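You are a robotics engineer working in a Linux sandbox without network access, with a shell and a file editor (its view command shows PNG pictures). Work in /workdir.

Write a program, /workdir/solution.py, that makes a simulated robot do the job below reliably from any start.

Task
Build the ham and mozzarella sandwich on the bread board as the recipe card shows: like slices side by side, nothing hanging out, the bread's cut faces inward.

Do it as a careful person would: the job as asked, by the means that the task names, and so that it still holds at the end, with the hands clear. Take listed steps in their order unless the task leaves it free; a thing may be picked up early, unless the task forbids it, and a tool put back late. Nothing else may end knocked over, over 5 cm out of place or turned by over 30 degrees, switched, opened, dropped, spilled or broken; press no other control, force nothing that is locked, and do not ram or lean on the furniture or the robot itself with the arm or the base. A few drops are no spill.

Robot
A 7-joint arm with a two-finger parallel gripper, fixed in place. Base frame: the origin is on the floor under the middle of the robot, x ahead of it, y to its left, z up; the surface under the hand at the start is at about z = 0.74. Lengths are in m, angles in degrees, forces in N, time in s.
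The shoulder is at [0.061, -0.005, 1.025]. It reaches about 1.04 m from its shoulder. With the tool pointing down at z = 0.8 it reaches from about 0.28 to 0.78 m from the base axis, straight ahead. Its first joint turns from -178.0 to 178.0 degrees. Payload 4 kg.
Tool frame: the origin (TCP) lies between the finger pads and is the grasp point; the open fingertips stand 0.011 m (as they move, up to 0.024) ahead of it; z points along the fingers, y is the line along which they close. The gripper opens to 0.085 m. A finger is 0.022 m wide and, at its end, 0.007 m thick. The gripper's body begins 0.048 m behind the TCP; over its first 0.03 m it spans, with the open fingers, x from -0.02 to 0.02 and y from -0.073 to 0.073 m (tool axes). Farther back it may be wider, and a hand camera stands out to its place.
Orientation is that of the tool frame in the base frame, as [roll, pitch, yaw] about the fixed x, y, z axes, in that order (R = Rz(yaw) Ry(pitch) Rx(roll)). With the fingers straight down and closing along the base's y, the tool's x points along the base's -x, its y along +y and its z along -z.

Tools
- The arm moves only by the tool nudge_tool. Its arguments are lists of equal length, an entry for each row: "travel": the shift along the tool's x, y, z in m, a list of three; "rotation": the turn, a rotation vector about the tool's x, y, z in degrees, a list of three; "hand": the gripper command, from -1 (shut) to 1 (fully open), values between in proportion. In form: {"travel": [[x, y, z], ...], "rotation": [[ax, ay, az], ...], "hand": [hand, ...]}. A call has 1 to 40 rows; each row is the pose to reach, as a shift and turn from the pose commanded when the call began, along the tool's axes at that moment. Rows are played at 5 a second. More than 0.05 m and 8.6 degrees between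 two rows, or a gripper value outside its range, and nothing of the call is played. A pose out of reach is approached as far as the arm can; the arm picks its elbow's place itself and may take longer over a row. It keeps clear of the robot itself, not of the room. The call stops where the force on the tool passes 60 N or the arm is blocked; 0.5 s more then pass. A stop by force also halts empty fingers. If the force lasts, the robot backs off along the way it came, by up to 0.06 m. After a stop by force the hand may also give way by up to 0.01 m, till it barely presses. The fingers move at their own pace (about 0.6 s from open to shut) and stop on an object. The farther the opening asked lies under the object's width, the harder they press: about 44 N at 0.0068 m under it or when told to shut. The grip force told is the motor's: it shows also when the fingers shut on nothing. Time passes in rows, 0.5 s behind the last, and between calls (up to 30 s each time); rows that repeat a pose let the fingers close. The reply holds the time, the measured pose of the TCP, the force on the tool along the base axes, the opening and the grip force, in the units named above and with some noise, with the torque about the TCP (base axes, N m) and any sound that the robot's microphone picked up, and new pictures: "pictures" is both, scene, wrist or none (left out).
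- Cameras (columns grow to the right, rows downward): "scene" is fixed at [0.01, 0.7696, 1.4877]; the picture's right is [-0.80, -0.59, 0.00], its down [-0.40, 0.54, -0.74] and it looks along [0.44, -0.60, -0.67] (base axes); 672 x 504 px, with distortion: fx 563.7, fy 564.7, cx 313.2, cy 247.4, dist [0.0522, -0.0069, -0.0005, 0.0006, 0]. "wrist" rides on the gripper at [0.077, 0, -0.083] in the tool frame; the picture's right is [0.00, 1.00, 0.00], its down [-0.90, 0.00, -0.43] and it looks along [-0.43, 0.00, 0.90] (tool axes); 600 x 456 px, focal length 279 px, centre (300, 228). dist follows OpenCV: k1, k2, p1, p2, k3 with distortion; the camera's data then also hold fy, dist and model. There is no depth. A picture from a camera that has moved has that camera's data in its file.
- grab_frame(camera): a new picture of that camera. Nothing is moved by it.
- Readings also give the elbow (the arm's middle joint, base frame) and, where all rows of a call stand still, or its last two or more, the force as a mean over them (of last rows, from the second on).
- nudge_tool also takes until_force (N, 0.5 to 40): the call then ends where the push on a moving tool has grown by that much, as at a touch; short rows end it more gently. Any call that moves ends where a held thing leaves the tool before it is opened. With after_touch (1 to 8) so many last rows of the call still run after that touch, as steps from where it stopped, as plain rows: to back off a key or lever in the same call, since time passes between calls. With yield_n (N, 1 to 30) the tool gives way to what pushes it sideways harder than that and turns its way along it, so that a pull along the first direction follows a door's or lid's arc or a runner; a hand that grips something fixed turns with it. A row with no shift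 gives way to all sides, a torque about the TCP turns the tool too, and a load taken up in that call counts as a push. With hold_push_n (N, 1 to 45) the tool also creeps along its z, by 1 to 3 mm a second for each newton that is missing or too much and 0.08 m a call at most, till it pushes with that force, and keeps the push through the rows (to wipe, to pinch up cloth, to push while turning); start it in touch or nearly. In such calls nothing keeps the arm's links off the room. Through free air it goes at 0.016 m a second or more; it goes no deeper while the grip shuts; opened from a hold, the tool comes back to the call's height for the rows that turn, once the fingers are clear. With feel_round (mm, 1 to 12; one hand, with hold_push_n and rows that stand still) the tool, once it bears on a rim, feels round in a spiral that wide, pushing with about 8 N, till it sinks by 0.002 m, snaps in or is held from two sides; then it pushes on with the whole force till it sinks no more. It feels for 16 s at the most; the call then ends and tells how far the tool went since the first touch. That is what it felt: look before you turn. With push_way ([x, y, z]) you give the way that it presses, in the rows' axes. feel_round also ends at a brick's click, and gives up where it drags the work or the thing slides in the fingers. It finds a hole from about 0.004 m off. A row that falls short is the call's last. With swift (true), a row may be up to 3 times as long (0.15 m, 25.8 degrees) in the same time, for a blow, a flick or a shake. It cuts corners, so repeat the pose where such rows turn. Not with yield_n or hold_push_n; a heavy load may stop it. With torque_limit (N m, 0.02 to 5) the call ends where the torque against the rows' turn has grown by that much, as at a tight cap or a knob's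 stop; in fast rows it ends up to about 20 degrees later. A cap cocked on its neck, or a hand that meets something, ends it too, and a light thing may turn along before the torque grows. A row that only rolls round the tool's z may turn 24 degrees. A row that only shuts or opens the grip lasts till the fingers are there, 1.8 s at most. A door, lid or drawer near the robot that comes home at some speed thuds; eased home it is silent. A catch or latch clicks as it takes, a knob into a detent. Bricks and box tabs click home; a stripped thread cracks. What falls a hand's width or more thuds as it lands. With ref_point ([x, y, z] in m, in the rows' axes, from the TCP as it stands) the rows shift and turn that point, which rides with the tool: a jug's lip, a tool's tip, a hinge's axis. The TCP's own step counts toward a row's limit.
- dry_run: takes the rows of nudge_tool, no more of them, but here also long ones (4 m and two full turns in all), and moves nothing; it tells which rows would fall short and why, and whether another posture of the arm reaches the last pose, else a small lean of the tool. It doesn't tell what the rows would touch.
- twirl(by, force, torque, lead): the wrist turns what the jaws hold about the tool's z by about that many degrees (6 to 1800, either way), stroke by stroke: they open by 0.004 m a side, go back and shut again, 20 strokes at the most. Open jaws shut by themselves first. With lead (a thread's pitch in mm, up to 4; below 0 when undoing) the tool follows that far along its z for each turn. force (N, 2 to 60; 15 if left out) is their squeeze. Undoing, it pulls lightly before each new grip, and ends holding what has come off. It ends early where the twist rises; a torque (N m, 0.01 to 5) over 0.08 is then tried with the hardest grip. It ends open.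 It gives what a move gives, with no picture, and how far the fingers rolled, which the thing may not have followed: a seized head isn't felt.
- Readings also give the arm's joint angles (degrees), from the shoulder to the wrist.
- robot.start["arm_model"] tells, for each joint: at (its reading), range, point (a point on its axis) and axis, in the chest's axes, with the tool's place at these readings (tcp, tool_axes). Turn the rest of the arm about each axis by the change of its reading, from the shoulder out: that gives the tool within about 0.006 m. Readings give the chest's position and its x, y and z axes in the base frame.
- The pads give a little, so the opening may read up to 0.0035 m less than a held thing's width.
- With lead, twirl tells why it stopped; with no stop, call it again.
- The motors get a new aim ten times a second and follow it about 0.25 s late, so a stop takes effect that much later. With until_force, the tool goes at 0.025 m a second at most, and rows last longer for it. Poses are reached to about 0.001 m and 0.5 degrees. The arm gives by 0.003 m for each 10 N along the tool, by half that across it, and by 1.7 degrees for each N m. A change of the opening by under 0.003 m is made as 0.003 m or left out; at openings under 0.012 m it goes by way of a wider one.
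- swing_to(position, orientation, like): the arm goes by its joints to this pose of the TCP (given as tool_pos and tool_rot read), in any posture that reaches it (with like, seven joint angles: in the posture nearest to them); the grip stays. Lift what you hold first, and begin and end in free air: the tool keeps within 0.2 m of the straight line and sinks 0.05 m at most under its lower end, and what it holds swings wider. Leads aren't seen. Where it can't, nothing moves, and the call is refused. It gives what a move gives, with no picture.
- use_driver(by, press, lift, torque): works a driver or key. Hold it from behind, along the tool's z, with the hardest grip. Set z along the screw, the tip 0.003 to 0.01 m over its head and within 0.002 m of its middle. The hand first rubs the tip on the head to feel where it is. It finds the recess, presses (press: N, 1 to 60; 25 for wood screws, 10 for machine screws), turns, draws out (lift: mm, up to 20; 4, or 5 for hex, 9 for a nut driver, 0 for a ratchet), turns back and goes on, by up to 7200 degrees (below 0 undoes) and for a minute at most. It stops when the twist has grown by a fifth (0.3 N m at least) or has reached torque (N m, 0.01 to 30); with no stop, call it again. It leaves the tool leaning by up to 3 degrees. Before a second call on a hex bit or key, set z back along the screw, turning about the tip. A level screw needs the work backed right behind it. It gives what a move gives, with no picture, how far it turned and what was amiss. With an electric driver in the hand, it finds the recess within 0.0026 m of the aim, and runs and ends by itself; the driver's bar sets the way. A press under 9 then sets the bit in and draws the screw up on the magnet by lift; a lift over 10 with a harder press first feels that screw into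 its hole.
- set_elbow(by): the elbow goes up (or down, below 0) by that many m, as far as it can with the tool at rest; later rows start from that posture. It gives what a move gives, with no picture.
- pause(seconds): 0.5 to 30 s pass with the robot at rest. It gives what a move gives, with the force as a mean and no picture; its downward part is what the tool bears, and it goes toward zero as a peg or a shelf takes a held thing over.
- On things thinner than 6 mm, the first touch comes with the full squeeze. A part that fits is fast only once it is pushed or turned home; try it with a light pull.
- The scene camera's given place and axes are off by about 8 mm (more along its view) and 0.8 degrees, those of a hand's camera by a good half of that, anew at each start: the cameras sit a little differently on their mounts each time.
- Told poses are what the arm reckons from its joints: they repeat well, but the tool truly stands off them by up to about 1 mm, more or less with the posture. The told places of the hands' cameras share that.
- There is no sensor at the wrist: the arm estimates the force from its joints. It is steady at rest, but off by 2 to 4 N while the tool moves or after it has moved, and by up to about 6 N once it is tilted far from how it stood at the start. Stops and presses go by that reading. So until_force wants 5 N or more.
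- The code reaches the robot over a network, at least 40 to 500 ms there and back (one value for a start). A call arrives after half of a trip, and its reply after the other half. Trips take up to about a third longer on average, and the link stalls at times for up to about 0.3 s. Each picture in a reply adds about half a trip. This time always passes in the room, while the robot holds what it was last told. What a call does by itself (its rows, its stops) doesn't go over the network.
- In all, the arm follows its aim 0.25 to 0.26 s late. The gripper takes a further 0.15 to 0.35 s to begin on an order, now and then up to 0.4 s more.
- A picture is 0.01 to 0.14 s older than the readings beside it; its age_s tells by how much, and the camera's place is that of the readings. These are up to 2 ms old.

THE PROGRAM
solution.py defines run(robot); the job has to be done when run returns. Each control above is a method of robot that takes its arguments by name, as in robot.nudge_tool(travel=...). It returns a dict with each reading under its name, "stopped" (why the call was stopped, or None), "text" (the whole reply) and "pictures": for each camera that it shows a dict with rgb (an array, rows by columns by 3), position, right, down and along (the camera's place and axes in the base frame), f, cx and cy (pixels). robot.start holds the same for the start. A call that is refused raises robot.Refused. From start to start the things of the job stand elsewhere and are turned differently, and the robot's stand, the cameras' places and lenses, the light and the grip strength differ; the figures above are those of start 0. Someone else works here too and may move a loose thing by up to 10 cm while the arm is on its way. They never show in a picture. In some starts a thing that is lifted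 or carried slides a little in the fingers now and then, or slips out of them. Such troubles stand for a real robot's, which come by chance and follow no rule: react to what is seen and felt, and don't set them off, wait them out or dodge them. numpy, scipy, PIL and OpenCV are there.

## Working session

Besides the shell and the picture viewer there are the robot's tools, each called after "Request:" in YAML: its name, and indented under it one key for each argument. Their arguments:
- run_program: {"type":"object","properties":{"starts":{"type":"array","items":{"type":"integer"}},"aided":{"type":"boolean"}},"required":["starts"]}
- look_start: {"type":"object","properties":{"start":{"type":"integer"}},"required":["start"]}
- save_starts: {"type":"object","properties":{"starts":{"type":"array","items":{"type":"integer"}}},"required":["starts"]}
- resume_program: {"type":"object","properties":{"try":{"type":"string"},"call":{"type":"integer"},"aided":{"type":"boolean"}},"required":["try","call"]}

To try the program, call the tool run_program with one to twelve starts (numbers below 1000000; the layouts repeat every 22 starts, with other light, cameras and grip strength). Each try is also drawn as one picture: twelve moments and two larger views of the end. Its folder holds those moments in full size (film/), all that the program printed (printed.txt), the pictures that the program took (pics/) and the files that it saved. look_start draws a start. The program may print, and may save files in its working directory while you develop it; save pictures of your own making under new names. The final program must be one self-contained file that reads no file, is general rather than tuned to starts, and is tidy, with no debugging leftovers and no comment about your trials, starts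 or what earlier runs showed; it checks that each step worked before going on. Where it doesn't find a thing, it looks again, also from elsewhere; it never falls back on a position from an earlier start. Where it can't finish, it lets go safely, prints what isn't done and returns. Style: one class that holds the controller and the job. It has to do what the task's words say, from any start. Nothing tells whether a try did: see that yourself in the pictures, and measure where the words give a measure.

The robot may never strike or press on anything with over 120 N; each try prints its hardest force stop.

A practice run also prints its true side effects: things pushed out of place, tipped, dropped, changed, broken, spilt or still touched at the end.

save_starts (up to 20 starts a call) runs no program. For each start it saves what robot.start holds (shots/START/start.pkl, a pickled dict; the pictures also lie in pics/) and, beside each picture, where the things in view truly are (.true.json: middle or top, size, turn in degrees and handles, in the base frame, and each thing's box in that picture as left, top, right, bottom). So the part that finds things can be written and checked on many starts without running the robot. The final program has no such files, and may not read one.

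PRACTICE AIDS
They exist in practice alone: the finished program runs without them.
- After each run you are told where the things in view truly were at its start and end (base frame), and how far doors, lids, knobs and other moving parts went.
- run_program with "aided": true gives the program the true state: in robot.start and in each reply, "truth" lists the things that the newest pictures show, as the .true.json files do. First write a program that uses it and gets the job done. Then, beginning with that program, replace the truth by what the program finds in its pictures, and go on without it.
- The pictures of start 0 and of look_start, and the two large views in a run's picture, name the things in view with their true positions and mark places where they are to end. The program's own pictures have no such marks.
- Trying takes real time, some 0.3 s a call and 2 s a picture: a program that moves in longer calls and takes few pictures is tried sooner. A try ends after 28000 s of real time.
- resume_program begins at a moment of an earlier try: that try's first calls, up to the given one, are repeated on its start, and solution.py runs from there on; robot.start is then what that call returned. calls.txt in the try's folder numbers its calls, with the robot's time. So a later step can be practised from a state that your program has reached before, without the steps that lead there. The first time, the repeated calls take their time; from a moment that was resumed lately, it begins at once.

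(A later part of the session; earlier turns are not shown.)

View /workdir/my/b.png

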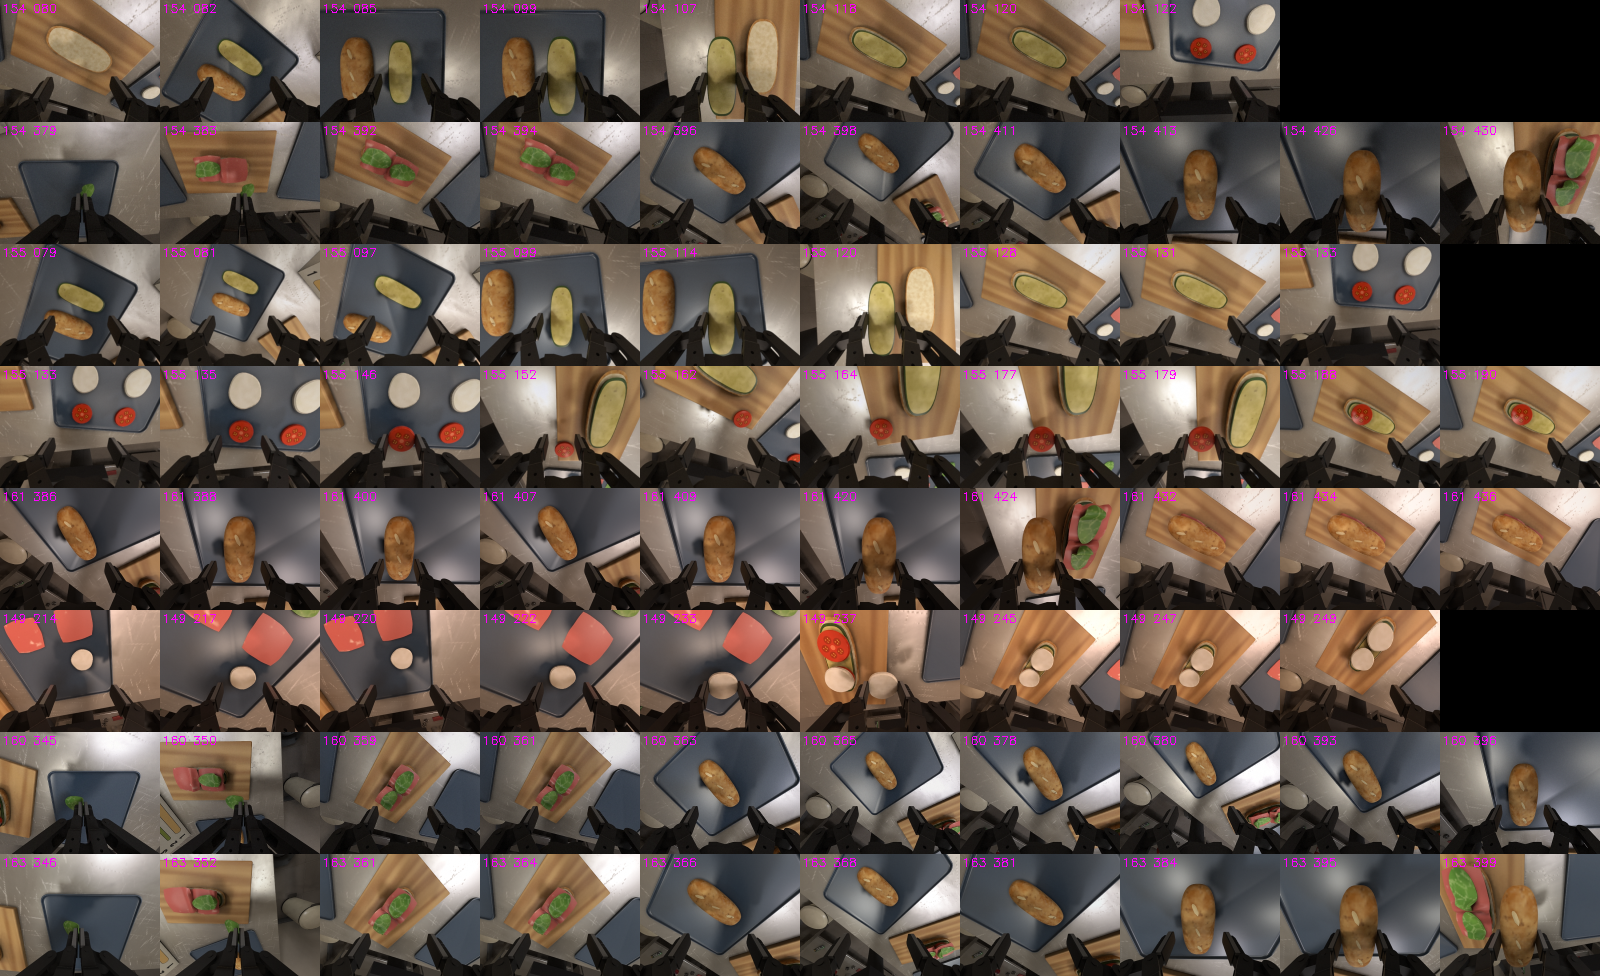

